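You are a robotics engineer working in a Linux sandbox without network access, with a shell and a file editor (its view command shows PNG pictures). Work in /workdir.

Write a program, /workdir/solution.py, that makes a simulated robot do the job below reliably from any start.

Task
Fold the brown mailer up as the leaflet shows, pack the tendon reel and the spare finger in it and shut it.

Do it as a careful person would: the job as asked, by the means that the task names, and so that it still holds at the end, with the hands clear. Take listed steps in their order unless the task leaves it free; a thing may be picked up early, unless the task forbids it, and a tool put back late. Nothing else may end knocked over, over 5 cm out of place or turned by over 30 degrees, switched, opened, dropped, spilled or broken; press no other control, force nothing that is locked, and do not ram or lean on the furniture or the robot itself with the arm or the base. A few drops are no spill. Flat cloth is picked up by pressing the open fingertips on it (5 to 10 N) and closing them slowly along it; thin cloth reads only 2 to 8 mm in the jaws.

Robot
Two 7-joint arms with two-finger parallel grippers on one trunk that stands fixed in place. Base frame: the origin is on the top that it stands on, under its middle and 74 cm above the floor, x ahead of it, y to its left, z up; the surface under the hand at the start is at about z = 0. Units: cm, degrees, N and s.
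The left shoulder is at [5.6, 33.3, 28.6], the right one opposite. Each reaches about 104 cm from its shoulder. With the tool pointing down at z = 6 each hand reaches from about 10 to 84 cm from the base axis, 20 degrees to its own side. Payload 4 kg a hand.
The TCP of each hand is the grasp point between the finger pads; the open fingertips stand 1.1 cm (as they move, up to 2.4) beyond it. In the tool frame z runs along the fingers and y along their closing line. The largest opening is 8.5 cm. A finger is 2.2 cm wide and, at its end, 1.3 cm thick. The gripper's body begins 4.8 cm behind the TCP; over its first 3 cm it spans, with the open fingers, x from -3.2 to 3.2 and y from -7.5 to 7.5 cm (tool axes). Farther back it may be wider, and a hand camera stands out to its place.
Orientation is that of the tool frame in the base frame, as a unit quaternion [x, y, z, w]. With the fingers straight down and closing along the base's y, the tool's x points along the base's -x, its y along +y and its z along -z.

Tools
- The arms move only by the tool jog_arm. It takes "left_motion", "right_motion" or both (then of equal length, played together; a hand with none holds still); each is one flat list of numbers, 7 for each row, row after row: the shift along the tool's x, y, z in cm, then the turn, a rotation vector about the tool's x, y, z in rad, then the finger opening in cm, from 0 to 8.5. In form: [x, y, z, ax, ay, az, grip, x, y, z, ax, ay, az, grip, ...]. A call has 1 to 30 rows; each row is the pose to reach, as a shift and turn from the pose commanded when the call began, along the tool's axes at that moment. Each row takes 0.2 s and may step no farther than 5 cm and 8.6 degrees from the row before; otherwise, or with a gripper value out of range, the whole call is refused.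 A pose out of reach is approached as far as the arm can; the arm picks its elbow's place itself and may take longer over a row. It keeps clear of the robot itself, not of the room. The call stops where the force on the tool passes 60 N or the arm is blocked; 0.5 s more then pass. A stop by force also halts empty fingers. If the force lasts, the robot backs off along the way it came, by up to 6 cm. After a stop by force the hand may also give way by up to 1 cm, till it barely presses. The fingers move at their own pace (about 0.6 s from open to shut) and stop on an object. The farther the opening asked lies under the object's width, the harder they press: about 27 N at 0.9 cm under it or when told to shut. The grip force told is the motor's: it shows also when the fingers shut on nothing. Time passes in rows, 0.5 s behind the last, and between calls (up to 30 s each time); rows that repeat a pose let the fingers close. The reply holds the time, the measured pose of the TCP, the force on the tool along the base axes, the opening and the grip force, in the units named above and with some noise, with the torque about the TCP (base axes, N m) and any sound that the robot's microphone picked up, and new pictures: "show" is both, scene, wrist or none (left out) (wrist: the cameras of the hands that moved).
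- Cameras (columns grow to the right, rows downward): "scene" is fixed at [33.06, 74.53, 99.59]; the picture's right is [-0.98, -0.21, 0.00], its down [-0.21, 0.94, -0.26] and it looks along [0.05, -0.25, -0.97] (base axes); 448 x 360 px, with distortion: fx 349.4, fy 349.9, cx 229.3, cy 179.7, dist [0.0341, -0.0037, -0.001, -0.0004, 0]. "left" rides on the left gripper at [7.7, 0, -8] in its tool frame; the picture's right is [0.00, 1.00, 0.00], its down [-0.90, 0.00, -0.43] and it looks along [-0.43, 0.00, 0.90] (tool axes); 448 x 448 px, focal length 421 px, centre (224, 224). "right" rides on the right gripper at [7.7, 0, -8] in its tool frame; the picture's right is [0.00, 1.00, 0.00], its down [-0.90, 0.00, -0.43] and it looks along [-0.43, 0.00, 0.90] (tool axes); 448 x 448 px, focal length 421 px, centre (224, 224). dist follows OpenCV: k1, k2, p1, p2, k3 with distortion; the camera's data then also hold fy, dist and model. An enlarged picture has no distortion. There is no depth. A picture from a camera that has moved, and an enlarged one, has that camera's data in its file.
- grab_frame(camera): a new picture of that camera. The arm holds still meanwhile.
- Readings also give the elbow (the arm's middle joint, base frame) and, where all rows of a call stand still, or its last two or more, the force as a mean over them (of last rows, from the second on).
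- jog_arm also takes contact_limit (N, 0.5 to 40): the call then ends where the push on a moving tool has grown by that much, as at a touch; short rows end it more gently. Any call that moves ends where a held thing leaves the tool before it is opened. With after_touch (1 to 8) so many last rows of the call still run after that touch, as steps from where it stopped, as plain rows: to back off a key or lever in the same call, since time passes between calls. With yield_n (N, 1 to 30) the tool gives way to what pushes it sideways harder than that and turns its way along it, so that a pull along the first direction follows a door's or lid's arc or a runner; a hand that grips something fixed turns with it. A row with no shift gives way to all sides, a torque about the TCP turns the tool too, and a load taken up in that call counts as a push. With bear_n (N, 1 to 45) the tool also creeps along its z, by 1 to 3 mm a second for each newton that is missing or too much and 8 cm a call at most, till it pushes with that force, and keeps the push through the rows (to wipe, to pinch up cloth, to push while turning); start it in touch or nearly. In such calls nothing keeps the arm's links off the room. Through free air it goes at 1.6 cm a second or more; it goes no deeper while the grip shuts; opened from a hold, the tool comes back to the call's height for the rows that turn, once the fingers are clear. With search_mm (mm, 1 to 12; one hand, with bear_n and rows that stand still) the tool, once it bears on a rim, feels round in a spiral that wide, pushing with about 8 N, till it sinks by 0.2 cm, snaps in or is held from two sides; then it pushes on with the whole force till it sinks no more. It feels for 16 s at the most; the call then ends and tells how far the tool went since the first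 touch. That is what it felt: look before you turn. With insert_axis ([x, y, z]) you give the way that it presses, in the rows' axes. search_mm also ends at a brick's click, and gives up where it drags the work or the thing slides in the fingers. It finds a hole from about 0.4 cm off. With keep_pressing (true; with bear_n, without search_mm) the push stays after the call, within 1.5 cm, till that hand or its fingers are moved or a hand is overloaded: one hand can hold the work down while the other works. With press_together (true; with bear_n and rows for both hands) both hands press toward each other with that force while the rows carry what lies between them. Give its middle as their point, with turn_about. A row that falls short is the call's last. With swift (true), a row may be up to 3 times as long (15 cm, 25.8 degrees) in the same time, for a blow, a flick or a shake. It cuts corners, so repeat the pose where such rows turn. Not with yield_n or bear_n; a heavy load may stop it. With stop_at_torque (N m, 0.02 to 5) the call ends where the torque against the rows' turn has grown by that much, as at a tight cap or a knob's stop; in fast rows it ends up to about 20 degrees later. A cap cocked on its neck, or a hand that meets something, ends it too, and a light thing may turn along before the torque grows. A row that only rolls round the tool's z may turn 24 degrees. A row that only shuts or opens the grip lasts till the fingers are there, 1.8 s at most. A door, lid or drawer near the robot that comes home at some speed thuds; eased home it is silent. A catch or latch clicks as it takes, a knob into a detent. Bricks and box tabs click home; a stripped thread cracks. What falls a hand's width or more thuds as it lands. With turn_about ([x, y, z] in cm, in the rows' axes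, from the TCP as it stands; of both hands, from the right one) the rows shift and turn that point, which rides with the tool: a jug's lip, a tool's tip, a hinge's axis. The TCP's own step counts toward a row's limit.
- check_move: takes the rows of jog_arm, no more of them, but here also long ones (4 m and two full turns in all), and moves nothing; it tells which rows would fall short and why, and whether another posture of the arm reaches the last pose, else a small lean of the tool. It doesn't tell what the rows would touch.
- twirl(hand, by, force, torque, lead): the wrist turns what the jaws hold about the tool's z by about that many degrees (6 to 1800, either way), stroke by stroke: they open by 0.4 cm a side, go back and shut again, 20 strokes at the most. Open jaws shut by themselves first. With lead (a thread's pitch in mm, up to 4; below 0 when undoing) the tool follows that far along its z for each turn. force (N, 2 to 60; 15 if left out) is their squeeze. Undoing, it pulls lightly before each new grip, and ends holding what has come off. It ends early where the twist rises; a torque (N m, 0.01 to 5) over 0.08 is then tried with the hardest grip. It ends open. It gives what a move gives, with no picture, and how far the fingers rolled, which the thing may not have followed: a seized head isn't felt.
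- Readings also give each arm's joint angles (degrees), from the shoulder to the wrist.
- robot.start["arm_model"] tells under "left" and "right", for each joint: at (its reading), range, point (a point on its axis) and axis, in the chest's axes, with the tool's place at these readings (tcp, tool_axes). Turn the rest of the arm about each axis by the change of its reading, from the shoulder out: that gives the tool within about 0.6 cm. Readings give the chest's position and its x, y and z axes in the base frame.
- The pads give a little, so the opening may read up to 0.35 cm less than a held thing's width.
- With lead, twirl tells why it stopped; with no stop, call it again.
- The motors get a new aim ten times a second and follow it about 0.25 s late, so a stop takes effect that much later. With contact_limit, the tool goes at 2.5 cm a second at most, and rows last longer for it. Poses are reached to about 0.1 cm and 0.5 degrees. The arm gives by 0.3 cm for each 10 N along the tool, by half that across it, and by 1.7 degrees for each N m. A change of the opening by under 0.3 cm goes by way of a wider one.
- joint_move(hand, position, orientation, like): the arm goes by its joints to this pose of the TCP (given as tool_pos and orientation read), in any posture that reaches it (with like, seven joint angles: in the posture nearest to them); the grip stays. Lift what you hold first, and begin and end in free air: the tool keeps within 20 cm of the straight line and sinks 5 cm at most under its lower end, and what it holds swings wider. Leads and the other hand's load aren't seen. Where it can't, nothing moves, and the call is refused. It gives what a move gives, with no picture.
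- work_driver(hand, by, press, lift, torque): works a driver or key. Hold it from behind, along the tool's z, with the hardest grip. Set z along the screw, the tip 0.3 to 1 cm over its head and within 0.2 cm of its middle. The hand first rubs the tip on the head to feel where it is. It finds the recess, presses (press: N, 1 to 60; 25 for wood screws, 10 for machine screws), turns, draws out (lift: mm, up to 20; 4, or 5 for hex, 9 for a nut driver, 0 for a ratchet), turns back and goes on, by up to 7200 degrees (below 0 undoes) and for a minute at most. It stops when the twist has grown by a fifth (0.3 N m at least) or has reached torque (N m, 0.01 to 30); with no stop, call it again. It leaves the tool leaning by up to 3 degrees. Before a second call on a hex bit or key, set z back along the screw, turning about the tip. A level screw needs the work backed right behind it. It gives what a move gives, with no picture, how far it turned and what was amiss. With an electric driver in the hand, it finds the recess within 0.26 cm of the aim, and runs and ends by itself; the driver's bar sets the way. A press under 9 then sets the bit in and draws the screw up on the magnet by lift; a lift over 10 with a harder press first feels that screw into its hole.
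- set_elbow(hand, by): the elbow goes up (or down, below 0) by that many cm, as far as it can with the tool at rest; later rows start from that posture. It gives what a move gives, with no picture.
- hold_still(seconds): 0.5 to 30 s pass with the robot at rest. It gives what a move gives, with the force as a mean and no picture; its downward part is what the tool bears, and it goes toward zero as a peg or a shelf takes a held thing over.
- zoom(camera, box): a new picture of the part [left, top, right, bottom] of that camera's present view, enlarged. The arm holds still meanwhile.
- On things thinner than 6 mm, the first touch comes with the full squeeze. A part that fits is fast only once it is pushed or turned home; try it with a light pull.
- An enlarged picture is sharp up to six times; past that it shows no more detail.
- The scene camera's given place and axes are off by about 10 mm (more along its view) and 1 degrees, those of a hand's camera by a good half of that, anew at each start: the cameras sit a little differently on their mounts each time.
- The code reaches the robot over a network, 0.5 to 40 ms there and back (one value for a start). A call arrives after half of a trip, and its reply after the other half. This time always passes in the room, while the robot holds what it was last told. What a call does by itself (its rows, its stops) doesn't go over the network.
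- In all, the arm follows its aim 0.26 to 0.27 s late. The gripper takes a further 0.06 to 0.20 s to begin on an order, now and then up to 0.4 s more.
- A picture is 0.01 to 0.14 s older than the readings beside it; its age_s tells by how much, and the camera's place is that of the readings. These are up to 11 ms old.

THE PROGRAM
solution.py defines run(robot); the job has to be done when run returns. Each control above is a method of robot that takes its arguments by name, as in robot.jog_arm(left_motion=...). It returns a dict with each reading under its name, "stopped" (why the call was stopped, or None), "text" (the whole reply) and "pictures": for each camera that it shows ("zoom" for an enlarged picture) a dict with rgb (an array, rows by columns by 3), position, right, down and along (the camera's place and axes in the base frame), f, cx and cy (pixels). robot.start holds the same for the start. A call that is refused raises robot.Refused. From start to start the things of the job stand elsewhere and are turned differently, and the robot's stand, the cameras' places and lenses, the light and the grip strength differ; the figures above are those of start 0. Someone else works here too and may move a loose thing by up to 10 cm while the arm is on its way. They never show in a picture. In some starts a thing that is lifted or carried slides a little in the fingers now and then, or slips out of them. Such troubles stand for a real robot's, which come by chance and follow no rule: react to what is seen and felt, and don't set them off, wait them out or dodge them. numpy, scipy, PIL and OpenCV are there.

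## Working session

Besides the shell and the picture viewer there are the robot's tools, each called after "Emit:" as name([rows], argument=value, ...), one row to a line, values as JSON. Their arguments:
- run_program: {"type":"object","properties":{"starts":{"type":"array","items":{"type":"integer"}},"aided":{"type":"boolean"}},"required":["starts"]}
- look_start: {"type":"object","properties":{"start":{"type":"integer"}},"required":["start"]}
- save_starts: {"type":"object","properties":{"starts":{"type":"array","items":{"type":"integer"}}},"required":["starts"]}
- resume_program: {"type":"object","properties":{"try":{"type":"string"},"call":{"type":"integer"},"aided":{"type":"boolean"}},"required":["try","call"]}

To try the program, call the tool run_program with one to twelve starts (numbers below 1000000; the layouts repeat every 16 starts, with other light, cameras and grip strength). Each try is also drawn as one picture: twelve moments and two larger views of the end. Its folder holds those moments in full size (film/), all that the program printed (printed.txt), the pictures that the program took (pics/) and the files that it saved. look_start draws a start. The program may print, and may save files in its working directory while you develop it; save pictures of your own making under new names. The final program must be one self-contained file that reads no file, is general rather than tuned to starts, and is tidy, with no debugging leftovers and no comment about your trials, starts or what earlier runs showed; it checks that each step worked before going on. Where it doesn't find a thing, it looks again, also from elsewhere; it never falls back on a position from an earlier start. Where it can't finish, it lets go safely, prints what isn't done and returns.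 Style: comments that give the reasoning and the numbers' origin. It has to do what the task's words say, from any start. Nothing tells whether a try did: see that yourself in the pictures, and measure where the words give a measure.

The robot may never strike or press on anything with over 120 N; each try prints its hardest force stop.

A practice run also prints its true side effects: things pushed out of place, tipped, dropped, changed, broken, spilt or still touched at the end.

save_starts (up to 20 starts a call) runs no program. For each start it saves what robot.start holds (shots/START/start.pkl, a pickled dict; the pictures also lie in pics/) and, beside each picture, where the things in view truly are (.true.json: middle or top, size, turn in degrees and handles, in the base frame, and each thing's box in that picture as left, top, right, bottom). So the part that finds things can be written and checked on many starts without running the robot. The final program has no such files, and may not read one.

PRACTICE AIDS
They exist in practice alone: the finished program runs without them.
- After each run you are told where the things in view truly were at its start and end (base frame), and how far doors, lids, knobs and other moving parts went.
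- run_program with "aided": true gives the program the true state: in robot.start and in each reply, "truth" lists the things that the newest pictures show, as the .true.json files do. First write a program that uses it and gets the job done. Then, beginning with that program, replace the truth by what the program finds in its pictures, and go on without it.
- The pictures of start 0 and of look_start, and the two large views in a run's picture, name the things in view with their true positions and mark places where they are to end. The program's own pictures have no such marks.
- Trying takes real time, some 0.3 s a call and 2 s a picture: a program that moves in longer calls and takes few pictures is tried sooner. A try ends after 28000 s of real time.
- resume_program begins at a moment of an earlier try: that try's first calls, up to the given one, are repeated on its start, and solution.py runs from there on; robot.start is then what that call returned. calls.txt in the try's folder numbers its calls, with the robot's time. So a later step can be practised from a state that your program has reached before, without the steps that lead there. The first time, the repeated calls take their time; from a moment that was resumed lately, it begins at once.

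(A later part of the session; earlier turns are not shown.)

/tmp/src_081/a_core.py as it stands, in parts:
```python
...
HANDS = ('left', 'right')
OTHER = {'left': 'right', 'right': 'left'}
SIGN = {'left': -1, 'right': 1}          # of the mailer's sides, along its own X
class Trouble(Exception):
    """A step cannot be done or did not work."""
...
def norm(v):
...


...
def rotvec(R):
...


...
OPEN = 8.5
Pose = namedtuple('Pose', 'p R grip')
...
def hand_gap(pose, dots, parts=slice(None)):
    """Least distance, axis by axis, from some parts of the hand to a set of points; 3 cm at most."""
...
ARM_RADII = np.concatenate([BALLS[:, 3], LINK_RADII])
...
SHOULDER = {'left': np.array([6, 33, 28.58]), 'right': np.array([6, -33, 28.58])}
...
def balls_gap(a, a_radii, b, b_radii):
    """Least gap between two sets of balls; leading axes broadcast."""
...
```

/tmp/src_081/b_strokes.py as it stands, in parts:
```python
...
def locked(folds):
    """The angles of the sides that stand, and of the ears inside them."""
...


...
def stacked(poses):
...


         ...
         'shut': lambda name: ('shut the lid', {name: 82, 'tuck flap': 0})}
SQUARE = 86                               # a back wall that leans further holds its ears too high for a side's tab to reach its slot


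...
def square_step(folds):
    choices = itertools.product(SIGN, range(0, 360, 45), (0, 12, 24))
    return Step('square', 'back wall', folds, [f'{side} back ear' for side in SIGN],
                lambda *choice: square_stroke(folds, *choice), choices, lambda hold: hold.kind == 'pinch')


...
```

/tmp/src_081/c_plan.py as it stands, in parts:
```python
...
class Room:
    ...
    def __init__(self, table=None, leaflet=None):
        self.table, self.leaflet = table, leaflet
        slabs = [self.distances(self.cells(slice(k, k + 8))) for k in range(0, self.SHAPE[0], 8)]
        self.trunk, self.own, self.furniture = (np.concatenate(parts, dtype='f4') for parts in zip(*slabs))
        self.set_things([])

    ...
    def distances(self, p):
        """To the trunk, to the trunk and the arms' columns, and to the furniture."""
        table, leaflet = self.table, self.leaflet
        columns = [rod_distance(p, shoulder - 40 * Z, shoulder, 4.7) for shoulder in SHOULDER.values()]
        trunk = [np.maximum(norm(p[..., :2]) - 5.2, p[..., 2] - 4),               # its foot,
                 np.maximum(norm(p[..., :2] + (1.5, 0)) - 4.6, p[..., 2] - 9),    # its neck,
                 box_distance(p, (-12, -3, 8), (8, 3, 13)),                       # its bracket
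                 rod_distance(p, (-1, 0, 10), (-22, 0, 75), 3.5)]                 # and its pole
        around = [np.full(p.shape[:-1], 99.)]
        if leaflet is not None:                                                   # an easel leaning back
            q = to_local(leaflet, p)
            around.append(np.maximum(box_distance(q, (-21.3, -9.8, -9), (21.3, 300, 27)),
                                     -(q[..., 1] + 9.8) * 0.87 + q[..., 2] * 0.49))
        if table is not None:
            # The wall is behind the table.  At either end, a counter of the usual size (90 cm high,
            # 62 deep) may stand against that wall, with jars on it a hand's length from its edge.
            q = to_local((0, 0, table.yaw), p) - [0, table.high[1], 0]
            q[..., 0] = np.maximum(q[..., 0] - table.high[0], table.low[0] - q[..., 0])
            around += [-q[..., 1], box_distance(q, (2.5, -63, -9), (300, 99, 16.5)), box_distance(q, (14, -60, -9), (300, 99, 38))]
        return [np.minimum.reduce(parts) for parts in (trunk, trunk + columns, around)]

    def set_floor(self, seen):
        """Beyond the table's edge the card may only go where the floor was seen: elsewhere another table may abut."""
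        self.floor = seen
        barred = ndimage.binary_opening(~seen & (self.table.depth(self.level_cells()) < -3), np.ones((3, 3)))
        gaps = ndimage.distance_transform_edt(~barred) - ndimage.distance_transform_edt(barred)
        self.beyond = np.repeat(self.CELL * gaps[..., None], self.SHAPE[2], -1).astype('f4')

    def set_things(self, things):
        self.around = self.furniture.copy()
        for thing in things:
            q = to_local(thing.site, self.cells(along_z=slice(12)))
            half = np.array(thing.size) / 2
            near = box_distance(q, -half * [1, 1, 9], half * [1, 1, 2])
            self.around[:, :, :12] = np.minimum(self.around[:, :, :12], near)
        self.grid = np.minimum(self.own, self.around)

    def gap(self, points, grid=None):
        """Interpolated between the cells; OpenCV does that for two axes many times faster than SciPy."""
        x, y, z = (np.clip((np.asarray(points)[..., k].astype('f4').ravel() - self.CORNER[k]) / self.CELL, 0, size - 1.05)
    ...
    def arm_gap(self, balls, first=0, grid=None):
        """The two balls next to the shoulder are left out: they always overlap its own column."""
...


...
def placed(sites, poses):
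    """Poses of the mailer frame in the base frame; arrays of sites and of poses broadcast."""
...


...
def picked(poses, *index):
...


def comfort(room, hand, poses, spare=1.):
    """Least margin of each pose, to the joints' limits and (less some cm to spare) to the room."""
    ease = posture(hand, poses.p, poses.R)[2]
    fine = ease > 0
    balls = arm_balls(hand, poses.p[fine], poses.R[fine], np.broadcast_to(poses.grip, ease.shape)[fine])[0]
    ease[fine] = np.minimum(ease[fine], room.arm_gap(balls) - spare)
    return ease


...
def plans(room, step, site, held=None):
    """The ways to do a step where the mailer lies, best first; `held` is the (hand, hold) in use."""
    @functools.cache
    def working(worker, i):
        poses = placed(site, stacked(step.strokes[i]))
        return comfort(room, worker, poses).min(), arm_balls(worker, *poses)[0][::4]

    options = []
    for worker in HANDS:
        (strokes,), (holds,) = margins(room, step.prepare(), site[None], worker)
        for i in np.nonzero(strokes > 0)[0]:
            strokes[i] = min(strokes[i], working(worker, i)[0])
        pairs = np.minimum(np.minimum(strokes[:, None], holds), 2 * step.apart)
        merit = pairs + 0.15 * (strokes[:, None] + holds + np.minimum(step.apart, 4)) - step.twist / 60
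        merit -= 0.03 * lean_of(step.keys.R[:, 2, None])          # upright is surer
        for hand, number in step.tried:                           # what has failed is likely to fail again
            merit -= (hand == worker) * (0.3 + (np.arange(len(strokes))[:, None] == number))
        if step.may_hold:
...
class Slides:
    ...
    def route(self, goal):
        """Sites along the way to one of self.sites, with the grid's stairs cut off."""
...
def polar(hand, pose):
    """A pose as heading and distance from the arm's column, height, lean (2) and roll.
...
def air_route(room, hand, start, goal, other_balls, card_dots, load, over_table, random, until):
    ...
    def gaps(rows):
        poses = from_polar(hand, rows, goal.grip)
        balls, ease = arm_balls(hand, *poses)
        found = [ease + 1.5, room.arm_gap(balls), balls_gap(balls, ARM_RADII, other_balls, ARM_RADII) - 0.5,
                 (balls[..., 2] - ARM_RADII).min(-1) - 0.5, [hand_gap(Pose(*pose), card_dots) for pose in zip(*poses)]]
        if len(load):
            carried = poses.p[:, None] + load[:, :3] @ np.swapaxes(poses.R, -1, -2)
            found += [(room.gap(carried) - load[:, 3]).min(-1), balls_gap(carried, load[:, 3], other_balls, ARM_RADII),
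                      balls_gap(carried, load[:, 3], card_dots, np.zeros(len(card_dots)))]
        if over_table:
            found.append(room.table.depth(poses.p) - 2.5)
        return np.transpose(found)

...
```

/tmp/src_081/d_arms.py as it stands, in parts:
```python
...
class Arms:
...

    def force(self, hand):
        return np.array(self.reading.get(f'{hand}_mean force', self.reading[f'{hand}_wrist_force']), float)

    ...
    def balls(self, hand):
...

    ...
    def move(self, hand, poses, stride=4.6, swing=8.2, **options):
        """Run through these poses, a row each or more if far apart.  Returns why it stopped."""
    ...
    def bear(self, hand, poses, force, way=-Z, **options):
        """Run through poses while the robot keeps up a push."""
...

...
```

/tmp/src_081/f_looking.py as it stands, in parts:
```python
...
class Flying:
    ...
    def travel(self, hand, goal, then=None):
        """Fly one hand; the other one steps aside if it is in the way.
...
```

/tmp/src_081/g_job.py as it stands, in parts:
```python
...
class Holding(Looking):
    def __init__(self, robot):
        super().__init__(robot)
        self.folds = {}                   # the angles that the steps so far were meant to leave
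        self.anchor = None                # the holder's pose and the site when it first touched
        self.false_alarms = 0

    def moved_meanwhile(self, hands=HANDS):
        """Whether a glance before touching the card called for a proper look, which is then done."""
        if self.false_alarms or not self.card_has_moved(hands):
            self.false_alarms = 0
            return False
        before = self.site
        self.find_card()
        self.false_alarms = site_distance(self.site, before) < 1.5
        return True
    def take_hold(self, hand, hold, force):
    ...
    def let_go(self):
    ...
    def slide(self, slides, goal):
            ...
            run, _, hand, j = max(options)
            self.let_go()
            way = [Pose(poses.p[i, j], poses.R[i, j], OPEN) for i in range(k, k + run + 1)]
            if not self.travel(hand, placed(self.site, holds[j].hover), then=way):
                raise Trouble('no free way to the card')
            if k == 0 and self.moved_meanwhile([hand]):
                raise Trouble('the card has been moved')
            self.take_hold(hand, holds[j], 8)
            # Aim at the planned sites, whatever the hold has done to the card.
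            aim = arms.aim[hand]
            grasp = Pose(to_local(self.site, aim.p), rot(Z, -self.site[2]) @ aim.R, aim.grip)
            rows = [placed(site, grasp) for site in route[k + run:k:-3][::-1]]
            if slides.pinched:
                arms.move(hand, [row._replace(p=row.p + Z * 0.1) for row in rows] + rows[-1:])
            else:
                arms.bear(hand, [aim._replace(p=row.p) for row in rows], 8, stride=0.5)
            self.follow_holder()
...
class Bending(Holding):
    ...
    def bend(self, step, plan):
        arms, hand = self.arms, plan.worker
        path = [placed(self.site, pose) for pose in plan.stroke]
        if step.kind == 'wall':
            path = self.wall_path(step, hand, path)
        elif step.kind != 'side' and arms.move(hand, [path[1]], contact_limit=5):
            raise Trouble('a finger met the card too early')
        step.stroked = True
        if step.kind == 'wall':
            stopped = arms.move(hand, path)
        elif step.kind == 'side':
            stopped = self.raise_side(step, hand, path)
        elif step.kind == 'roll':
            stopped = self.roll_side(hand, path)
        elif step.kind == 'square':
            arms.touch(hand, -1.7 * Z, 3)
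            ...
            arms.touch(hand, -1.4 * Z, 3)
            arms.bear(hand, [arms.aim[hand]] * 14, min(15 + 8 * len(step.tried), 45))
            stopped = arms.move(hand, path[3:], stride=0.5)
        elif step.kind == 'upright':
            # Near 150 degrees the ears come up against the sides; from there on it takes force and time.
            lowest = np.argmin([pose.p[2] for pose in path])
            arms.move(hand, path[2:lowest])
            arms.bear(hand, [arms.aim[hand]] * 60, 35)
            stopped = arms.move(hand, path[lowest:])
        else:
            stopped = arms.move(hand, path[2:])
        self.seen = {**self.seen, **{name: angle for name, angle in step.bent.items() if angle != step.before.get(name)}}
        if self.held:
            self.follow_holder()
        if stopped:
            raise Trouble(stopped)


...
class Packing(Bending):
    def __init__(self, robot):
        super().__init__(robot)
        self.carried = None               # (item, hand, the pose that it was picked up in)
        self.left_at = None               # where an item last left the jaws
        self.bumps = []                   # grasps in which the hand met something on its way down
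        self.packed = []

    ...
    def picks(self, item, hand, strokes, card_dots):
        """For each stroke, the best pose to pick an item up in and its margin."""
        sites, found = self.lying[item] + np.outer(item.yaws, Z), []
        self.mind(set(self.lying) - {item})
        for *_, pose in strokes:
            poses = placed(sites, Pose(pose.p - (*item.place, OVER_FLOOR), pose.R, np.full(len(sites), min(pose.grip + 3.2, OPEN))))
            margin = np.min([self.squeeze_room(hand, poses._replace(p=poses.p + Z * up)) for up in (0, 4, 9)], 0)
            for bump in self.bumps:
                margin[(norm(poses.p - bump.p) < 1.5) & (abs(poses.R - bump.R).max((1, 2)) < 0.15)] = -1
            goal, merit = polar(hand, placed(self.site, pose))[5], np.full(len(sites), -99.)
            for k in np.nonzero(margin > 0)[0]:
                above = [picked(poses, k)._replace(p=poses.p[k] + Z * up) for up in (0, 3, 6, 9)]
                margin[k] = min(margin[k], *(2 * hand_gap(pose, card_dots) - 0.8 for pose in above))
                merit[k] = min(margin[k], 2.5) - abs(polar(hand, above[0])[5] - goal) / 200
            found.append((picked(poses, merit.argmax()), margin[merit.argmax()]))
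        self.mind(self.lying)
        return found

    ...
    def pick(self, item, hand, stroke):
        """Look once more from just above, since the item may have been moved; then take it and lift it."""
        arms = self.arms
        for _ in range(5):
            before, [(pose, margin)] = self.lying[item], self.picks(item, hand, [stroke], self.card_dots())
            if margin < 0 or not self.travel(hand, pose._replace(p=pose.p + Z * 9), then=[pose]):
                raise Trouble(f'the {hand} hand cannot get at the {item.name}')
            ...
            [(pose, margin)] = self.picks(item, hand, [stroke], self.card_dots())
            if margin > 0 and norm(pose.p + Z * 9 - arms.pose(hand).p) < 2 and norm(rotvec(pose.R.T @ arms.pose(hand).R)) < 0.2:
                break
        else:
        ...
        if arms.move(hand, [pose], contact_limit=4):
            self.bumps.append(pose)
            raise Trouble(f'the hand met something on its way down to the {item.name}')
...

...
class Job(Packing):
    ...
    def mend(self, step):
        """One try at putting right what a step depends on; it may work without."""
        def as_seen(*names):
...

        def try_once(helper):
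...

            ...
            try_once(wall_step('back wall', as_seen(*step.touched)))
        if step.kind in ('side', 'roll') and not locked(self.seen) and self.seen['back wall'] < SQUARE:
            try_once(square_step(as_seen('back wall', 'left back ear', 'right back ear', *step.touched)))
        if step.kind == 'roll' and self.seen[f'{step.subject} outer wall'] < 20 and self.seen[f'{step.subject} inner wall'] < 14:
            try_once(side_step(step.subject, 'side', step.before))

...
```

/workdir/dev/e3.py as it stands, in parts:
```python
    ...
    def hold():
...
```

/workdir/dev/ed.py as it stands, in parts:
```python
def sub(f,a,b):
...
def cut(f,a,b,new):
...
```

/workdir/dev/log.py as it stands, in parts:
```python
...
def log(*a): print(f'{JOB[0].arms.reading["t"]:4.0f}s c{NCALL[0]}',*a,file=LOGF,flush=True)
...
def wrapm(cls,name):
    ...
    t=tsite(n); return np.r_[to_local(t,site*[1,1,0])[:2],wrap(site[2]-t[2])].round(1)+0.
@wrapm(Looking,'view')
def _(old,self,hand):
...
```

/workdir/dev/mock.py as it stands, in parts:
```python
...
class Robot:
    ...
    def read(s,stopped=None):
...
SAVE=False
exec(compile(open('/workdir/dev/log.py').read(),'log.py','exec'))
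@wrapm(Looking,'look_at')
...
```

View /workdir/v/a.png

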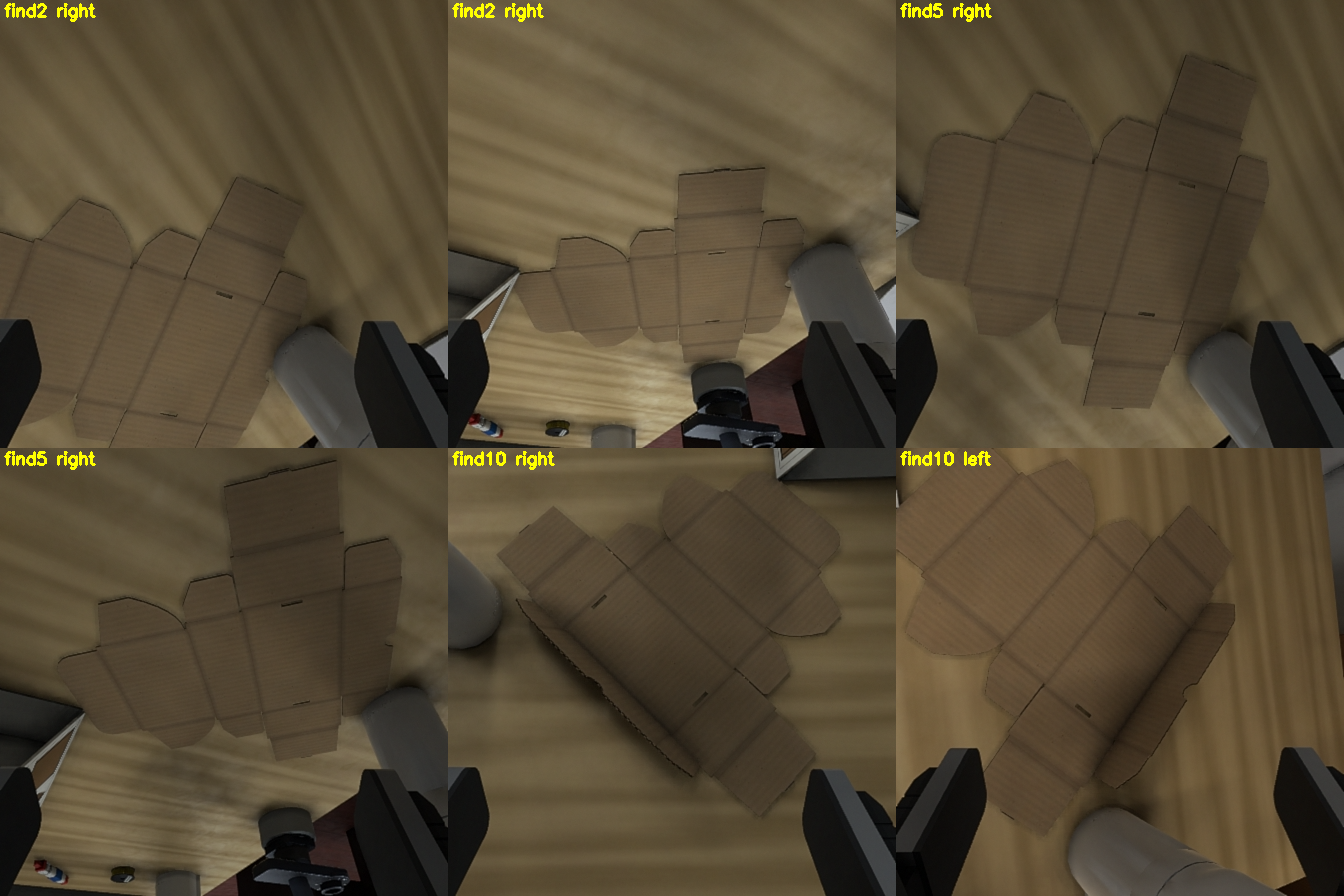

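```bash
cd /workdir && grep -h -o "out of reach.*" runs/08*/log.txt runs/079*/log.txt | sed 's/.*(row [0-9]*: //; s/;.*//' | sort | uniq -c; cat > /tmp/e6.py <<'E'
exec(open('/workdir/dev/ed.py').read())
# --- squaring
sub('src/b_strokes.py',"""    choices = itertools.product(SIGN, range(0, 360, 45), (0, 12, 24))
""","""    sides = [side for side in SIGN if folds.get(f'{side} outer wall', 0) < 10]   # the hand would knock a raised one down
    choices = itertools.product(sides or SIGN, range(0, 360, 45), (0, 12, 24))
""")
sub('src/b_strokes.py',"""SQUARE = 86                               # a back wall that leans further holds its ears too high for a side's tab to reach its slot
""","""# A back wall that leans holds its ears too high for a side's tab to reach its slot.  Raising a side takes a few degrees off it.
SQUARE, NEARLY_SQUARE = 86, 82.5
""")
sub('src/g_job.py',"""        if step.kind in ('side', 'roll') and not locked(self.seen) and self.seen['back wall'] < SQUARE:
            try_once(square_step(as_seen('back wall', 'left back ear', 'right back ear', *step.touched)))
""","""        for least in (SQUARE if step.kind == 'side' or step.tried else NEARLY_SQUARE, NEARLY_SQUARE, NEARLY_SQUARE):
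            if step.kind in ('side', 'roll') and not locked(self.seen) and self.seen['back wall'] < least:
                try_once(square_step(as_seen('back wall', 'left back ear', 'right back ear', *step.touched)))
""")
sub('src/g_job.py','''"""One try at putting right what a step depends on; it may work without."""''','''"""Try to put right what a step depends on; it may work without."""''')
# --- wing, lid
sub('src/g_job.py',"""            raise Trouble('a finger met the card too early')
""","""            short = arms.pose(hand).p - path[1].p
            if step.kind != 'wing' or norm(short) > 1.4:
                raise Trouble('a finger met the card too early')
            # The tip is under the wing, and the finger's joint on its edge: rise before going further in.
            path.insert(2, path[2]._replace(p=path[2].p + short * [1.1, 1.1, 0]))
""")
sub('src/g_job.py',"""            stopped = arms.move(hand, path[lowest:])
""","""            stopped = arms.move(hand, path[lowest:])
        elif step.kind == 'shut':                                 # wings and flap rub, and the arm gives: end by force
            stopped = arms.move(hand, path[2:-1]) or arms.bear(hand, [arms.aim[hand]] * 8, 16) or arms.move(hand, path[-1:])
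""")
# --- picks
sub('src/g_job.py',"""            for bump in self.bumps:
                margin[(norm(poses.p - bump.p) < 1.5) & (abs(poses.R - bump.R).max((1, 2)) < 0.15)] = -1
""","""            margin[self.has_failed_at(poses, 1.5)] = -1
""")
sub('src/g_job.py',"""                merit[k] = min(margin[k], 2.5) - abs(polar(hand, above[0])[5] - goal) / 200
""","""                merit[k] = (min(margin[k], 2.5) - abs(polar(hand, above[0])[5] - goal) / 200
                            + 3 * (margin[k] > 0 and self.arms.is_near(hand, above[-1])))
""")
sub('src/g_job.py',"""            if margin > 0 and norm(pose.p + Z * 9 - arms.pose(hand).p) < 2 and norm(rotvec(pose.R.T @ arms.pose(hand).R)) < 0.2:
""","""            if margin > 0 and arms.is_near(hand, pose._replace(p=pose.p + Z * 9)):
""")
sub('src/d_arms.py',"""    def force(self, hand):""","""    def is_near(self, hand, pose):
        there = self.pose(hand)
        return norm(pose.p - there.p) < 2 and norm(rotvec(pose.R.T @ there.R)) < 0.2

    def force(self, hand):""")
sub('src/g_job.py',"""        self.bumps = []                   # grasps in which the hand met something on its way down
""","")
sub('src/g_job.py',"self.bumps.append(pose)","self.failed_at.append(pose)")
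sub('src/g_job.py',"""        self.false_alarms = 0

    def moved""","""        self.false_alarms = 0
        self.failed_at = []               # grasps and holds that a hand did not get to

    def has_failed_at(self, poses, reach):
        failed = np.zeros(len(poses.p), bool)
        for pose in self.failed_at:
            failed |= (norm(poses.p - pose.p) < reach) & (abs(poses.R - pose.R).max((1, 2)) < 0.15)
        return failed

    def moved""")
# --- slides
cut('src/g_job.py',"""            options = []
            for hand in HANDS:
                least = np.minimum.accumulate""","""            # Aim at the planned sites""","""            options, hovers = [], placed(route[k], stacked([hold.hover for hold in holds]))
            for hand in HANDS:
                least = np.minimum.accumulate((margin[hand] + allowance)[k:])
                likely = (comfort(self.room, hand, hovers) > -0.5) & ~self.has_failed_at(hovers, 4)
                options += [(likely[j], run - 1, min(least[run - 1, j], 3) - holds[j].pose.R[2, 2] * 4, hand, j)
                            for j, run in enumerate((least > 0.1).sum(0)) if run > 1]
            if not options:
                raise Trouble('no hand can slide the card any further')
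            _, run, _, hand, j = max(options)
            self.let_go()
            way = [Pose(poses.p[i, j], poses.R[i, j], OPEN) for i in range(k, k + run + 1)]
            self.failed_at.append(picked(hovers, j))              # until it has got there
            if not self.travel(hand, placed(self.site, holds[j].hover), then=way):
                raise Trouble('no free way to the card')
            if k == 0 and self.moved_meanwhile([hand]):
                self.failed_at.pop()
                raise Trouble('the card has been moved')
            self.take_hold(hand, holds[j], 8)
            self.failed_at.pop()
""")
# --- the other arm's column
sub('src/c_plan.py',"""        self.trunk, self.own, self.furniture = (np.concatenate(parts, dtype='f4') for parts in zip(*slabs))
""","""        self.trunk, self.furniture, *columns = (np.concatenate(parts, dtype='f4') for parts in zip(*slabs))
        self.columns, self.own = dict(zip(SHOULDER, columns)), np.minimum.reduce([self.trunk, *columns])
""")
sub('src/c_plan.py','"""To the trunk, to the trunk and the arms\' columns, and to the furniture."""','"""To the trunk, to the furniture and to each arm\'s column."""')
sub('src/c_plan.py',"        return [np.minimum.reduce(parts) for parts in (trunk, trunk + columns, around)]","        return [np.minimum.reduce(trunk), np.minimum.reduce(around), *columns]")
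sub('src/c_plan.py',"""        self.grid = np.minimum(self.own, self.around)
""","""        self.grid = np.minimum(self.own, self.around)
        # The robot takes no arm within 1.8 cm of the other one's column.
        self.grid_for = {hand: np.minimum(self.grid, self.columns[OTHER[hand]] - 1.8) for hand in HANDS}
""")
sub('src/c_plan.py',"room.arm_gap(balls) - spare)","room.arm_gap(balls, grid=room.grid_for[hand]) - spare)")
sub('src/c_plan.py',"""        found = [ease + 1.5, room.arm_gap(balls), balls_gap(balls, ARM_RADII, other_balls, ARM_RADII) - 0.5,
                 (balls[..., 2] - ARM_RADII).min(-1) - 0.5, [hand_gap(Pose(*pose), card_dots) for pose in zip(*poses)]]
""","""        found = [ease + 1.5, room.arm_gap(balls, grid=room.grid_for[hand]),
                 balls_gap(balls, ARM_RADII, other_balls, ARM_RADII) - 0.5, (balls[..., 2] - ARM_RADII).min(-1) - 0.5,
                 [hand_gap(Pose(*pose), card_dots) for pose in zip(*poses)]]
""")
sub('src/c_plan.py',"        self.floor = seen\n","")
sub('dev/log.py',"@wrapm(Looking,'view')","@wrapm(Room,'set_floor')\ndef _(old,self,seen): self.floor=seen; old(self,seen)\n@wrapm(Looking,'view')")
E
python /tmp/e6.py && ./build && export OMP_NUM_THREADS=1 OPENBLAS_NUM_THREADS=1 && (timeout 400 python dev/mock.py 109 /workdir/runs/081_start109/state1.pkl > /tmp/m109.txt 2>&1 &) ; (OMP_NUM_THREADS=1 timeout 400 python dev/mock.py 101 /workdir/runs/081_start101/state7.pkl > /tmp/m101.txt 2>&1 &) ; awk 'length>128{print FILENAME":"FNR": "$0}' src/*.py
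```

```text
      2 out of reach
     32 the arm would meet the other arm
src/b_strokes.py:105: SHOVEL = 28                               # with the pads' friction angle of 31 degrees, the push may be anywhere from level to steep
src/b_strokes.py:146:         return {name: angle, 'lid': np.interp(angle, [0, 9, 25, 45, 65, 100], [10, 29, 36, 40, 40, 34]) + prebent * ramp(angle, 130, 30),
src/b_strokes.py:191:     path += [at(wall, np.interp(wall, [first[0], *knots[:, 0]], [first[1], *knots[:, 1]])) for wall in range(first[0] + 5, 147, 5)]
src/b_strokes.py:235:         now = {**folds, **{part: folds[part] + share * (angle - folds[part]) for part, angle in (('back wall', 93), (name, 95))}}
src/b_strokes.py:306:     path += [at(x + 0.8 * opening, z - depth, opening, 90 - 6 * opening, 6 * opening) for opening in (1.7, 3.4, 5.1, grip, grip)]
src/b_strokes.py:331:         tip = on_panel(f'{side} outer wall', (SIGN[side] * (HALF_X + 5.2), y), {f'{side} outer wall': raised}, -0.2) + out * away
src/b_strokes.py:339:             *np.linspace(first, (40, 36), 3), (45, 38), (50, 40), (54, 44), (58, 49), (62, 55), (65, 62), (68, 69), (70, 76), (72, 83), (74, 90), (75, 97), (77, 103))]
src/b_strokes.py:345:     path += [squeezing(*row) for row in ((grip, 4.7, 0.3, 110), (grip, 4.0, 0.3, 119), (4.2, 3.4, 0.3, 128), (3.4, 3.0, 0.3, 140),
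src/b_strokes.py:455:     path += [at(tilt, 100, 0, 5.25, grip) for tilt, grip in ((70, 5.1), (72, 5.3), (74, 5.6), (76, 5.9), (77, 6.2), (78, 6.5), (79, 6.8), (80, 6.8))]
src/b_strokes.py:512:         spans = {'back wall': range(1, 110, 4), 'lid': range(-65, 98 if self.kind == 'shut' else 68, 4), 'tuck flap': range(1, 110, 6)}
src/b_strokes.py:515:         return [shape for shape in shapes if self.stroked or all(0 < shape[name] < folds.get(name, 0) + 20 for name in self.goal)]
src/b_strokes.py:561:             gripped = {'pinch': ['front wall'], 'lid': ['lid', 'tuck flap'], 'rim': [f'{hold.side} {part}' for part in SIDE_PARTS]}.get(hold.kind, [])
src/b_strokes.py:564:             gap = min(hand_gap(opened, np.concatenate(dots[0]), slice(2, None)), hand_gap(hold.pose, rest) + (0.5 if hold.kind == 'rim' else 0.2),
src/b_strokes.py:584:             tips = [poses.p + poses.R[..., 2] * 2 for poses in (stacked([stroke[2] for stroke in self.strokes]), self.hold_poses)]
src/b_strokes.py:608:         choices = [(yaw, [(0, *lean)] * 5) for yaw in range(0, 360, 30) for lean in itertools.product((0, 18, 34), (-15, 0, 15))]
src/b_strokes.py:611:                    for yaw in (-20, -8, 4, 160, 172, 184) for first in ((52, 6), (48, 15)) for last in (3, 17, 30) for turn in (-70, -88)]
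src/c_plan.py:67:             around += [-q[..., 1], box_distance(q, (2.5, -63, -9), (300, 99, 16.5)), box_distance(q, (14, -60, -9), (300, 99, 38))]
src/c_plan.py:221:         under_trunk, under_own = (flat.any() and self.clearance(self.start, grid, self.rim[flat]) < 0.15 for grid in (room.trunk, room.own))
src/c_plan.py:305:         roomy = in_batches(lambda part: norm((to_world(part[:, None], slides.rim) - point)[..., :2]).min(-1), slides.sites[cells]) > 10
src/c_plan.py:397:             aim = ends[random.integers(2)] + (random.normal(size=6) * [30, 12, 6, 16, 16, 50] + [0, 0, 14, 0, 0, 0]) * random.random()
src/c_plan.py:437:     cost = norm((rows - now) * POLAR_CM) - 12 * np.minimum(margin, 4) + 25 * (rows[:, 0] * SIGN[hand] > 100)   # beyond the trunk's pole
src/d_arms.py:63:                 rows += [Pose(last.p + (pose.p - last.p) * share, last.R @ Rotation.from_rotvec(turn * share).as_matrix(), pose.grip)
src/d_arms.py:121:         return np.logical_and.accumulate(near & (real > np.clip(np.minimum(planned - 2, now - 0.3), min(now - 0.3, 0.1), 2.5))).sum()
src/d_arms.py:135:                       orientation=self.reading[f'{hand}_orientation'], like=[float(wrap(angles[0] - angles[2])), 0, 0, *angles[3:]])
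src/e_views.py:149:         return turned[x0:x1, y0:y1].sum(), Table(yaw, np.array([x0, y0]) * cell - reach, np.array([x1 - 1, y1 - 1]) * cell - reach)
src/e_views.py:218:     FINGER: [('red', patch((-5.3, -4.5, 3.95, 5.3), (-0.3, 0.3), [1.5]), 0.35), ('red', patch((-6.3, -3.6, 3.1, 6.3), (-0.3, 0.3), [1.5]), -0.2),
src/e_views.py:220:              ('wood', patch(np.linspace(-4.5, 4, 9), (-1.4, 1.4), [1.5]), 0.3), ('wood', patch(np.linspace(-4.5, 4, 9), (-0.6, 0.6), [1.5]), -0.3)],
src/e_views.py:221:     REEL: [('dark', ring(2.15, 1.7), 0.6), ('dark', ring(0.8, 1.7, 6), 0.4), ('dark', ring(2.9, 1.7), -0.6), ('dark', ring(3.8, 1.7), -0.4)]}
src/e_views.py:285:     return corners, np.roll(corners, -1, 1), corners.mean(1), np.array([placement(name, dict(folds))[0][:, 2] for name in SHADES])
src/e_views.py:310:         values = cv2.remap(image, spots, None, cv2.INTER_LINEAR, borderMode=cv2.BORDER_REPLICATE).reshape(len(points), -1, 3).mean(2)
src/e_views.py:364:     blurred = np.array([ndimage.gaussian_filter1d(row - row.mean(), width, mode='constant') for row, width in zip(profiles, smear)])
src/f_looking.py:41:             route = comfort(self.room, hand, stacked([goal]))[0] > 1 and self.route(hand, arms.pose(hand), goal, arms.balls(OTHER[hand]))
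src/f_looking.py:51:         routes = (air_route(self.room, hand, start, goal, other_balls, self.card_dots(), load, over_table, self.random, self.pondering_since + 25)
src/f_looking.py:80:         wide, near = (resting_poses(self.room, hand, arms.aim[hand], avoid) for avoid in (np.concatenate([there, arm_balls(mover, *way)[0]]), there))
src/f_looking.py:197:                 crowded, camera = balls_gap(balls, ARM_RADII, other, ARM_RADII) < 3, hand_camera(pose, robot_balls(balls, other))
src/f_looking.py:258:         return self.look_at(spot, distance, unlike=unlike, worth=lambda camera: 300 * in_sight(camera, self.site, self.seen, points).mean())
src/g_job.py:221:         again = [(0, 1.1)] * 4 + [(1, 1.1), (2.2, 1.1), (2.2, 1.1)] + [(2.2 - 0.2 * k, max(0.9 - 0.15 * k, 0)) for k in range(12)]
src/g_job.py:281:         """The hand's balls are 0.7 cm too fat round the fingers, while its plug stands 1 cm out of them at a counter's height."""
src/g_job.py:290:             poses = placed(sites, Pose(pose.p - (*item.place, OVER_FLOOR), pose.R, np.full(len(sites), min(pose.grip + 3.2, OPEN))))
src/g_job.py:338:         if arms.move(hand, [pose._replace(grip=item.size[1] - SQUEEZE)], contact_limit=4) and arms.pose(hand).p[2] > pose.p[2] + 1.2:
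src/g_job.py:360:             openness = min(self.room.gap(end[None] + Z * 8)[0], self.room.table.depth(end) + 2.5, norm((card - end)[:, :2]).min())
src/g_job.py:386:         merit = (np.interp(away, [0, 9, 22], [0, 60, 73]) + np.interp(comfort(self.room, hand, poses), [0, 0.7, 2], [-99, 0, 15])
src/g_job.py:388:                  + np.minimum(poses.p[:, 0], 15) + np.minimum(norm((sites - SHOULDER[OTHER[hand]])[:, :2]), 30))   # not behind the trunk, nor under the other arm
src/g_job.py:446:             if self.reposition(these, wanted, True) or (self.lying and self.clear_the_way(these, wanted) and self.reposition(these, wanted, True)):
src/g_job.py:472:                 step.limit = {hand: np.minimum([3 * margin for _, margin in self.picks(step.subject, hand, step.prepare().strokes, card_dots)], 3)
src/g_job.py:591:         if step.kind == 'roll' and self.seen[f'{step.subject} outer wall'] < 20 and self.seen[f'{step.subject} inner wall'] < 14:
```

```bash
cd /workdir; for s in 109 101; do echo "== $s"; tail -n 15 /tmp/m$s.txt; grep -v "no route" /tmp/mock/$s/log.txt | tail -n 25 | cut -c1-220; done; ps aux | grep mock | head
```

```text
== 109
   0s c-1 == 1 raise the back wall [1s] [ 27.7 -37.6 -44.2]
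   0s c-1   slide 47.0 [ 27.66 -37.6  -44.23] [ 42.66 -34.6  125.77]
   6s c0   glance1 prior [0. 0. 0.] fit [0. 0. 0.] 1.00/0.10 free 1.00 
   8s c2   hold right pinch [ 2.7 -5.1  3.3] lean 30 g 0.23
  24s c9   hold left pinch [-2.5 -5.1  3.4] lean 0 g 0.23
  41s c16   hold right pinch [-5.5 -5.1  3.4] lean 0 g 0.23
  52s c22   find2 prior [0. 0. 0.] err [0. 0. 0.] 1.00/0.10  
  67s c26   glance3 prior [0. 0. 0.] fit [0. 0. 0.] 1.00/0.10 free 1.00 
  72s c29   hold left flap [17.6 -0.   0.4] lean 20 g 6.35
  72s c29   bend right m 1.1 axis [-0.2 -0.2  1. ] cam [ 0.  -1.  -0.2] tip [ 4.5 27.7  0.4]
  99s c40   find4 prior [0. 0. 0.] err [0. 0. 0.] 1.00/0.10 b=0 fw=73 bw=56 lid=20 
  99s c40 == 2 set the back wall upright [12s] [  42.5  -34.  -233.8]
 106s c42   glance5 prior [0. 0. 0.] fit [0. 0. 0.] 1.00/0.10 free 1.00 
 111s c45   hold left flap [17.6 -0.   0.4] lean 20 g 6.35
 111s c45   bend right m 1.8 axis [-0.2  0.2  0.9] cam [-1.  -0.1 -0.2] tip [-7.  11.  15.4]
 149s c57   find6 prior [0. 0. 0.] err [0. 0. 0.] 1.00/0.10 b=0 fw=73 bw=88 lid=-43 lbe=-46 rbe=-46 
 149s c57 == 3 fold in the left back ear [14s] [  42.5  -34.1 -234.1]
== 101
   2s c1   find1 prior [0. 0. 0.] err [0. 0. 0.] 1.00/0.10 b=0 fw=89 bw=73 lid=-44 lbe=89 rbe=81 lfe=94 rfe=82 
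   5s c3   find2 prior [0. 0. 0.] err [0. 0. 0.] 1.00/0.10 b=0 fw=89 bw=73 lid=-44 lbe=89 rbe=81 lfe=94 rfe=82 
   5s c3 == 7 raise the right side [2s] [ 23.6  47.8 293.6]
   5s c3 == helper: set the back wall square
   8s c4   bend right m 1.0 axis [ 0.4 -0.   0.9] cam [ 0.6  0.7 -0.3] tip [8.8 4.6 6.3]
  24s c10   find3 prior [0. 0. 0.] err [0. 0. 0.] 1.00/0.10 b=0 fw=89 bw=89 lid=-44 lbe=88 rbe=81 lfe=94 rfe=82 
  29s c13   item spare finger [  35.47   58.3  -153.8 ] 1.00 [0. 0. 0.]
  31s c14   item tendon reel [47.05 46.47  0.  ] 1.00 [0. 0. 0.]
  31s c14   slide 33.0 [ 24.12  49.   293.48] [ 36.12  28.   393.48]
  35s c16   glance4 prior [0. 0. 0.] fit [0. 0. 0.] 1.00/0.10 free 1.00 
  38s c18   hold right pinch [ 2.7 -5.1  3.3] lean 30 g 0.23
  52s c25   hold left pinch [ 4.1 -5.1  3.4] lean 15 g 0.23
  64s c31   find5 prior [0. 0. 0.] err [0. 0. 0.] 1.00/0.10 bw=89 
  73s c34   glance6 prior [0. 0. 0.] fit [0. 0. 0.] 1.00/0.10 free 1.00 
  76s c36   hold right pinch [-4.1 -5.1  3.4] lean 15 g 0.23
  76s c36   bend left m 2.1 axis [ 0.3 -0.   1. ] cam [ 0.  1. -0.] tip [17.4 -2.4 -0.8]
  98s c44   find7 prior [0. 0. 0.] err [0. 0. 0.] 1.00/0.10 b=0 fw=90 bw=89 lid=-44 lbe=88 rbe=81 lfe=94 rfe=82 row=40 rwt=22 riw=14 
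  98s c44 == 8 roll in and lock the right side [18s] [ 35.8  27.6 394. ]
 107s c46   bend left m 1.2 axis [-0. -0.  1.] cam [ 0. -1.  0.] tip [18.4  1.2  7.7]
 123s c52   find8 prior [0. 0. 0.] err [0. 0. 0.] 1.00/0.10 b=0 fw=90 bw=89 lid=-44 lbe=88 rbe=90 lfe=94 rfe=90 row=90 rwt=90 riw=90 
agent     8906  0.0  0.0   7696  3280 ?        S    06:50   0:00 timeout 400 python dev/mock.py 109 /workdir/runs/081_start109/state1.pkl
agent     8908  0.0  0.0   7696  3244 ?        S    06:50   0:00 timeout 400 python dev/mock.py 101 /workdir/runs/081_start101/state7.pkl
agent     8937  0.0  0.0   4320  2608 ?        S    06:50   0:00 grep mock
```

```bash
cd /workdir; wc -l src/*.py dev/log.py; awk 'length>128{print FILENAME":"FNR": "$0}' src/*.py; sleep 45; for s in 109 101; do echo "== $s"; tail -n 5 /tmp/m$s.txt; grep -v "no route" /tmp/mock/$s/log.txt | grep -E "==|CRASH|Trace|PRINT" | tail -n 14 | cut -c1-160; done
```

```text
   319 src/a_core.py
   687 src/b_strokes.py
   439 src/c_plan.py
   160 src/d_arms.py
   453 src/e_views.py
   277 src/f_looking.py
   663 src/g_job.py
   153 dev/log.py
  3151 total
src/b_strokes.py:105: SHOVEL = 28                               # with the pads' friction angle of 31 degrees, the push may be anywhere from level to steep
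src/b_strokes.py:146:         return {name: angle, 'lid': np.interp(angle, [0, 9, 25, 45, 65, 100], [10, 29, 36, 40, 40, 34]) + prebent * ramp(angle, 130, 30),
src/b_strokes.py:191:     path += [at(wall, np.interp(wall, [first[0], *knots[:, 0]], [first[1], *knots[:, 1]])) for wall in range(first[0] + 5, 147, 5)]
src/b_strokes.py:235:         now = {**folds, **{part: folds[part] + share * (angle - folds[part]) for part, angle in (('back wall', 93), (name, 95))}}
src/b_strokes.py:306:     path += [at(x + 0.8 * opening, z - depth, opening, 90 - 6 * opening, 6 * opening) for opening in (1.7, 3.4, 5.1, grip, grip)]
src/b_strokes.py:331:         tip = on_panel(f'{side} outer wall', (SIGN[side] * (HALF_X + 5.2), y), {f'{side} outer wall': raised}, -0.2) + out * away
src/b_strokes.py:339:             *np.linspace(first, (40, 36), 3), (45, 38), (50, 40), (54, 44), (58, 49), (62, 55), (65, 62), (68, 69), (70, 76), (72, 83), (74, 90), (75, 97), (77, 103))]
src/b_strokes.py:345:     path += [squeezing(*row) for row in ((grip, 4.7, 0.3, 110), (grip, 4.0, 0.3, 119), (4.2, 3.4, 0.3, 128), (3.4, 3.0, 0.3, 140),
src/b_strokes.py:455:     path += [at(tilt, 100, 0, 5.25, grip) for tilt, grip in ((70, 5.1), (72, 5.3), (74, 5.6), (76, 5.9), (77, 6.2), (78, 6.5), (79, 6.8), (80, 6.8))]
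src/b_strokes.py:512:         spans = {'back wall': range(1, 110, 4), 'lid': range(-65, 98 if self.kind == 'shut' else 68, 4), 'tuck flap': range(1, 110, 6)}
src/b_strokes.py:515:         return [shape for shape in shapes if self.stroked or all(0 < shape[name] < folds.get(name, 0) + 20 for name in self.goal)]
src/b_strokes.py:561:             gripped = {'pinch': ['front wall'], 'lid': ['lid', 'tuck flap'], 'rim': [f'{hold.side} {part}' for part in SIDE_PARTS]}.get(hold.kind, [])
src/b_strokes.py:564:             gap = min(hand_gap(opened, np.concatenate(dots[0]), slice(2, None)), hand_gap(hold.pose, rest) + (0.5 if hold.kind == 'rim' else 0.2),
src/b_strokes.py:584:             tips = [poses.p + poses.R[..., 2] * 2 for poses in (stacked([stroke[2] for stroke in self.strokes]), self.hold_poses)]
src/b_strokes.py:608:         choices = [(yaw, [(0, *lean)] * 5) for yaw in range(0, 360, 30) for lean in itertools.product((0, 18, 34), (-15, 0, 15))]
src/b_strokes.py:611:                    for yaw in (-20, -8, 4, 160, 172, 184) for first in ((52, 6), (48, 15)) for last in (3, 17, 30) for turn in (-70, -88)]
src/c_plan.py:67:             around += [-q[..., 1], box_distance(q, (2.5, -63, -9), (300, 99, 16.5)), box_distance(q, (14, -60, -9), (300, 99, 38))]
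src/c_plan.py:221:         under_trunk, under_own = (flat.any() and self.clearance(self.start, grid, self.rim[flat]) < 0.15 for grid in (room.trunk, room.own))
src/c_plan.py:305:         roomy = in_batches(lambda part: norm((to_world(part[:, None], slides.rim) - point)[..., :2]).min(-1), slides.sites[cells]) > 10
src/c_plan.py:397:             aim = ends[random.integers(2)] + (random.normal(size=6) * [30, 12, 6, 16, 16, 50] + [0, 0, 14, 0, 0, 0]) * random.random()
src/c_plan.py:437:     cost = norm((rows - now) * POLAR_CM) - 12 * np.minimum(margin, 4) + 25 * (rows[:, 0] * SIGN[hand] > 100)   # beyond the trunk's pole
src/d_arms.py:63:                 rows += [Pose(last.p + (pose.p - last.p) * share, last.R @ Rotation.from_rotvec(turn * share).as_matrix(), pose.grip)
src/d_arms.py:121:         return np.logical_and.accumulate(near & (real > np.clip(np.minimum(planned - 2, now - 0.3), min(now - 0.3, 0.1), 2.5))).sum()
src/d_arms.py:135:                       orientation=self.reading[f'{hand}_orientation'], like=[float(wrap(angles[0] - angles[2])), 0, 0, *angles[3:]])
src/e_views.py:149:         return turned[x0:x1, y0:y1].sum(), Table(yaw, np.array([x0, y0]) * cell - reach, np.array([x1 - 1, y1 - 1]) * cell - reach)
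src/e_views.py:218:     FINGER: [('red', patch((-5.3, -4.5, 3.95, 5.3), (-0.3, 0.3), [1.5]), 0.35), ('red', patch((-6.3, -3.6, 3.1, 6.3), (-0.3, 0.3), [1.5]), -0.2),
src/e_views.py:220:              ('wood', patch(np.linspace(-4.5, 4, 9), (-1.4, 1.4), [1.5]), 0.3), ('wood', patch(np.linspace(-4.5, 4, 9), (-0.6, 0.6), [1.5]), -0.3)],
src/e_views.py:221:     REEL: [('dark', ring(2.15, 1.7), 0.6), ('dark', ring(0.8, 1.7, 6), 0.4), ('dark', ring(2.9, 1.7), -0.6), ('dark', ring(3.8, 1.7), -0.4)]}
src/e_views.py:285:     return corners, np.roll(corners, -1, 1), corners.mean(1), np.array([placement(name, dict(folds))[0][:, 2] for name in SHADES])
src/e_views.py:310:         values = cv2.remap(image, spots, None, cv2.INTER_LINEAR, borderMode=cv2.BORDER_REPLICATE).reshape(len(points), -1, 3).mean(2)
src/e_views.py:364:     blurred = np.array([ndimage.gaussian_filter1d(row - row.mean(), width, mode='constant') for row, width in zip(profiles, smear)])
src/f_looking.py:41:             route = comfort(self.room, hand, stacked([goal]))[0] > 1 and self.route(hand, arms.pose(hand), goal, arms.balls(OTHER[hand]))
src/f_looking.py:51:         routes = (air_route(self.room, hand, start, goal, other_balls, self.card_dots(), load, over_table, self.random, self.pondering_since + 25)
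src/f_looking.py:80:         wide, near = (resting_poses(self.room, hand, arms.aim[hand], avoid) for avoid in (np.concatenate([there, arm_balls(mover, *way)[0]]), there))
src/f_looking.py:197:                 crowded, camera = balls_gap(balls, ARM_RADII, other, ARM_RADII) < 3, hand_camera(pose, robot_balls(balls, other))
src/f_looking.py:258:         return self.look_at(spot, distance, unlike=unlike, worth=lambda camera: 300 * in_sight(camera, self.site, self.seen, points).mean())
src/g_job.py:221:         again = [(0, 1.1)] * 4 + [(1, 1.1), (2.2, 1.1), (2.2, 1.1)] + [(2.2 - 0.2 * k, max(0.9 - 0.15 * k, 0)) for k in range(12)]
src/g_job.py:281:         """The hand's balls are 0.7 cm too fat round the fingers, while its plug stands 1 cm out of them at a counter's height."""
src/g_job.py:290:             poses = placed(sites, Pose(pose.p - (*item.place, OVER_FLOOR), pose.R, np.full(len(sites), min(pose.grip + 3.2, OPEN))))
src/g_job.py:338:         if arms.move(hand, [pose._replace(grip=item.size[1] - SQUEEZE)], contact_limit=4) and arms.pose(hand).p[2] > pose.p[2] + 1.2:
src/g_job.py:360:             openness = min(self.room.gap(end[None] + Z * 8)[0], self.room.table.depth(end) + 2.5, norm((card - end)[:, :2]).min())
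src/g_job.py:386:         merit = (np.interp(away, [0, 9, 22], [0, 60, 73]) + np.interp(comfort(self.room, hand, poses), [0, 0.7, 2], [-99, 0, 15])
src/g_job.py:388:                  + np.minimum(poses.p[:, 0], 15) + np.minimum(norm((sites - SHOULDER[OTHER[hand]])[:, :2]), 30))   # not behind the trunk, nor under the other arm
src/g_job.py:446:             if self.reposition(these, wanted, True) or (self.lying and self.clear_the_way(these, wanted) and self.reposition(these, wanted, True)):
src/g_job.py:472:                 step.limit = {hand: np.minimum([3 * margin for _, margin in self.picks(step.subject, hand, step.prepare().strokes, card_dots)], 3)
src/g_job.py:591:         if step.kind == 'roll' and self.seen[f'{step.subject} outer wall'] < 20 and self.seen[f'{step.subject} inner wall'] < 14:
== 109
   0s c-1 == 1 raise the back wall [1s] [ 27.7 -37.6 -44.2]
  99s c40 == 2 set the back wall upright [12s] [  42.5  -34.  -233.8]
 149s c57 == 3 fold in the left back ear [14s] [  42.5  -34.1 -234.1]
 210s c83 == 4 fold in the left front ear [27s] [  24.6  -16.2 -236.2]
 228s c89 == 5 fold in the right back ear [28s] [  24.5  -15.7 -234.6]
== 101
The mailer is folded, packed and shut.
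101    66s cpu, sim 432s, calls 181 367 MB
   5s c3 == 7 raise the right side [2s] [ 23.6  47.8 293.6]
   5s c3 == helper: set the back wall square
  98s c44 == 8 roll in and lock the right side [18s] [ 35.8  27.6 394. ]
 132s c54 == 9 raise the left side [20s] [ 35.7  27.3 396. ]
 174s c70 == 10 roll in and lock the left side [23s] [ 36.   27.4 396. ]
 202s c79 == 11 pack the tendon reel [24s] [ 35.3  27.5 396.5]
 225s c94 == 12 pack the spare finger [25s] [ 35.3  27.5 396.5]
 248s c106 == 13 bend the left lid wing [26s] [ 35.3  27.5 396.5]
 307s c131 == 14 bend the right lid wing [52s] [ 32.2  42.5 496.1]
 352s c147 == 15 bend the tuck flap [54s] [ 32.3  42.3 497.4]
 392s c164 == 16 shut the lid [64s] [ 35.5  42.  410.6]
 432s c181 PRINT The mailer is folded, packed and shut.
```

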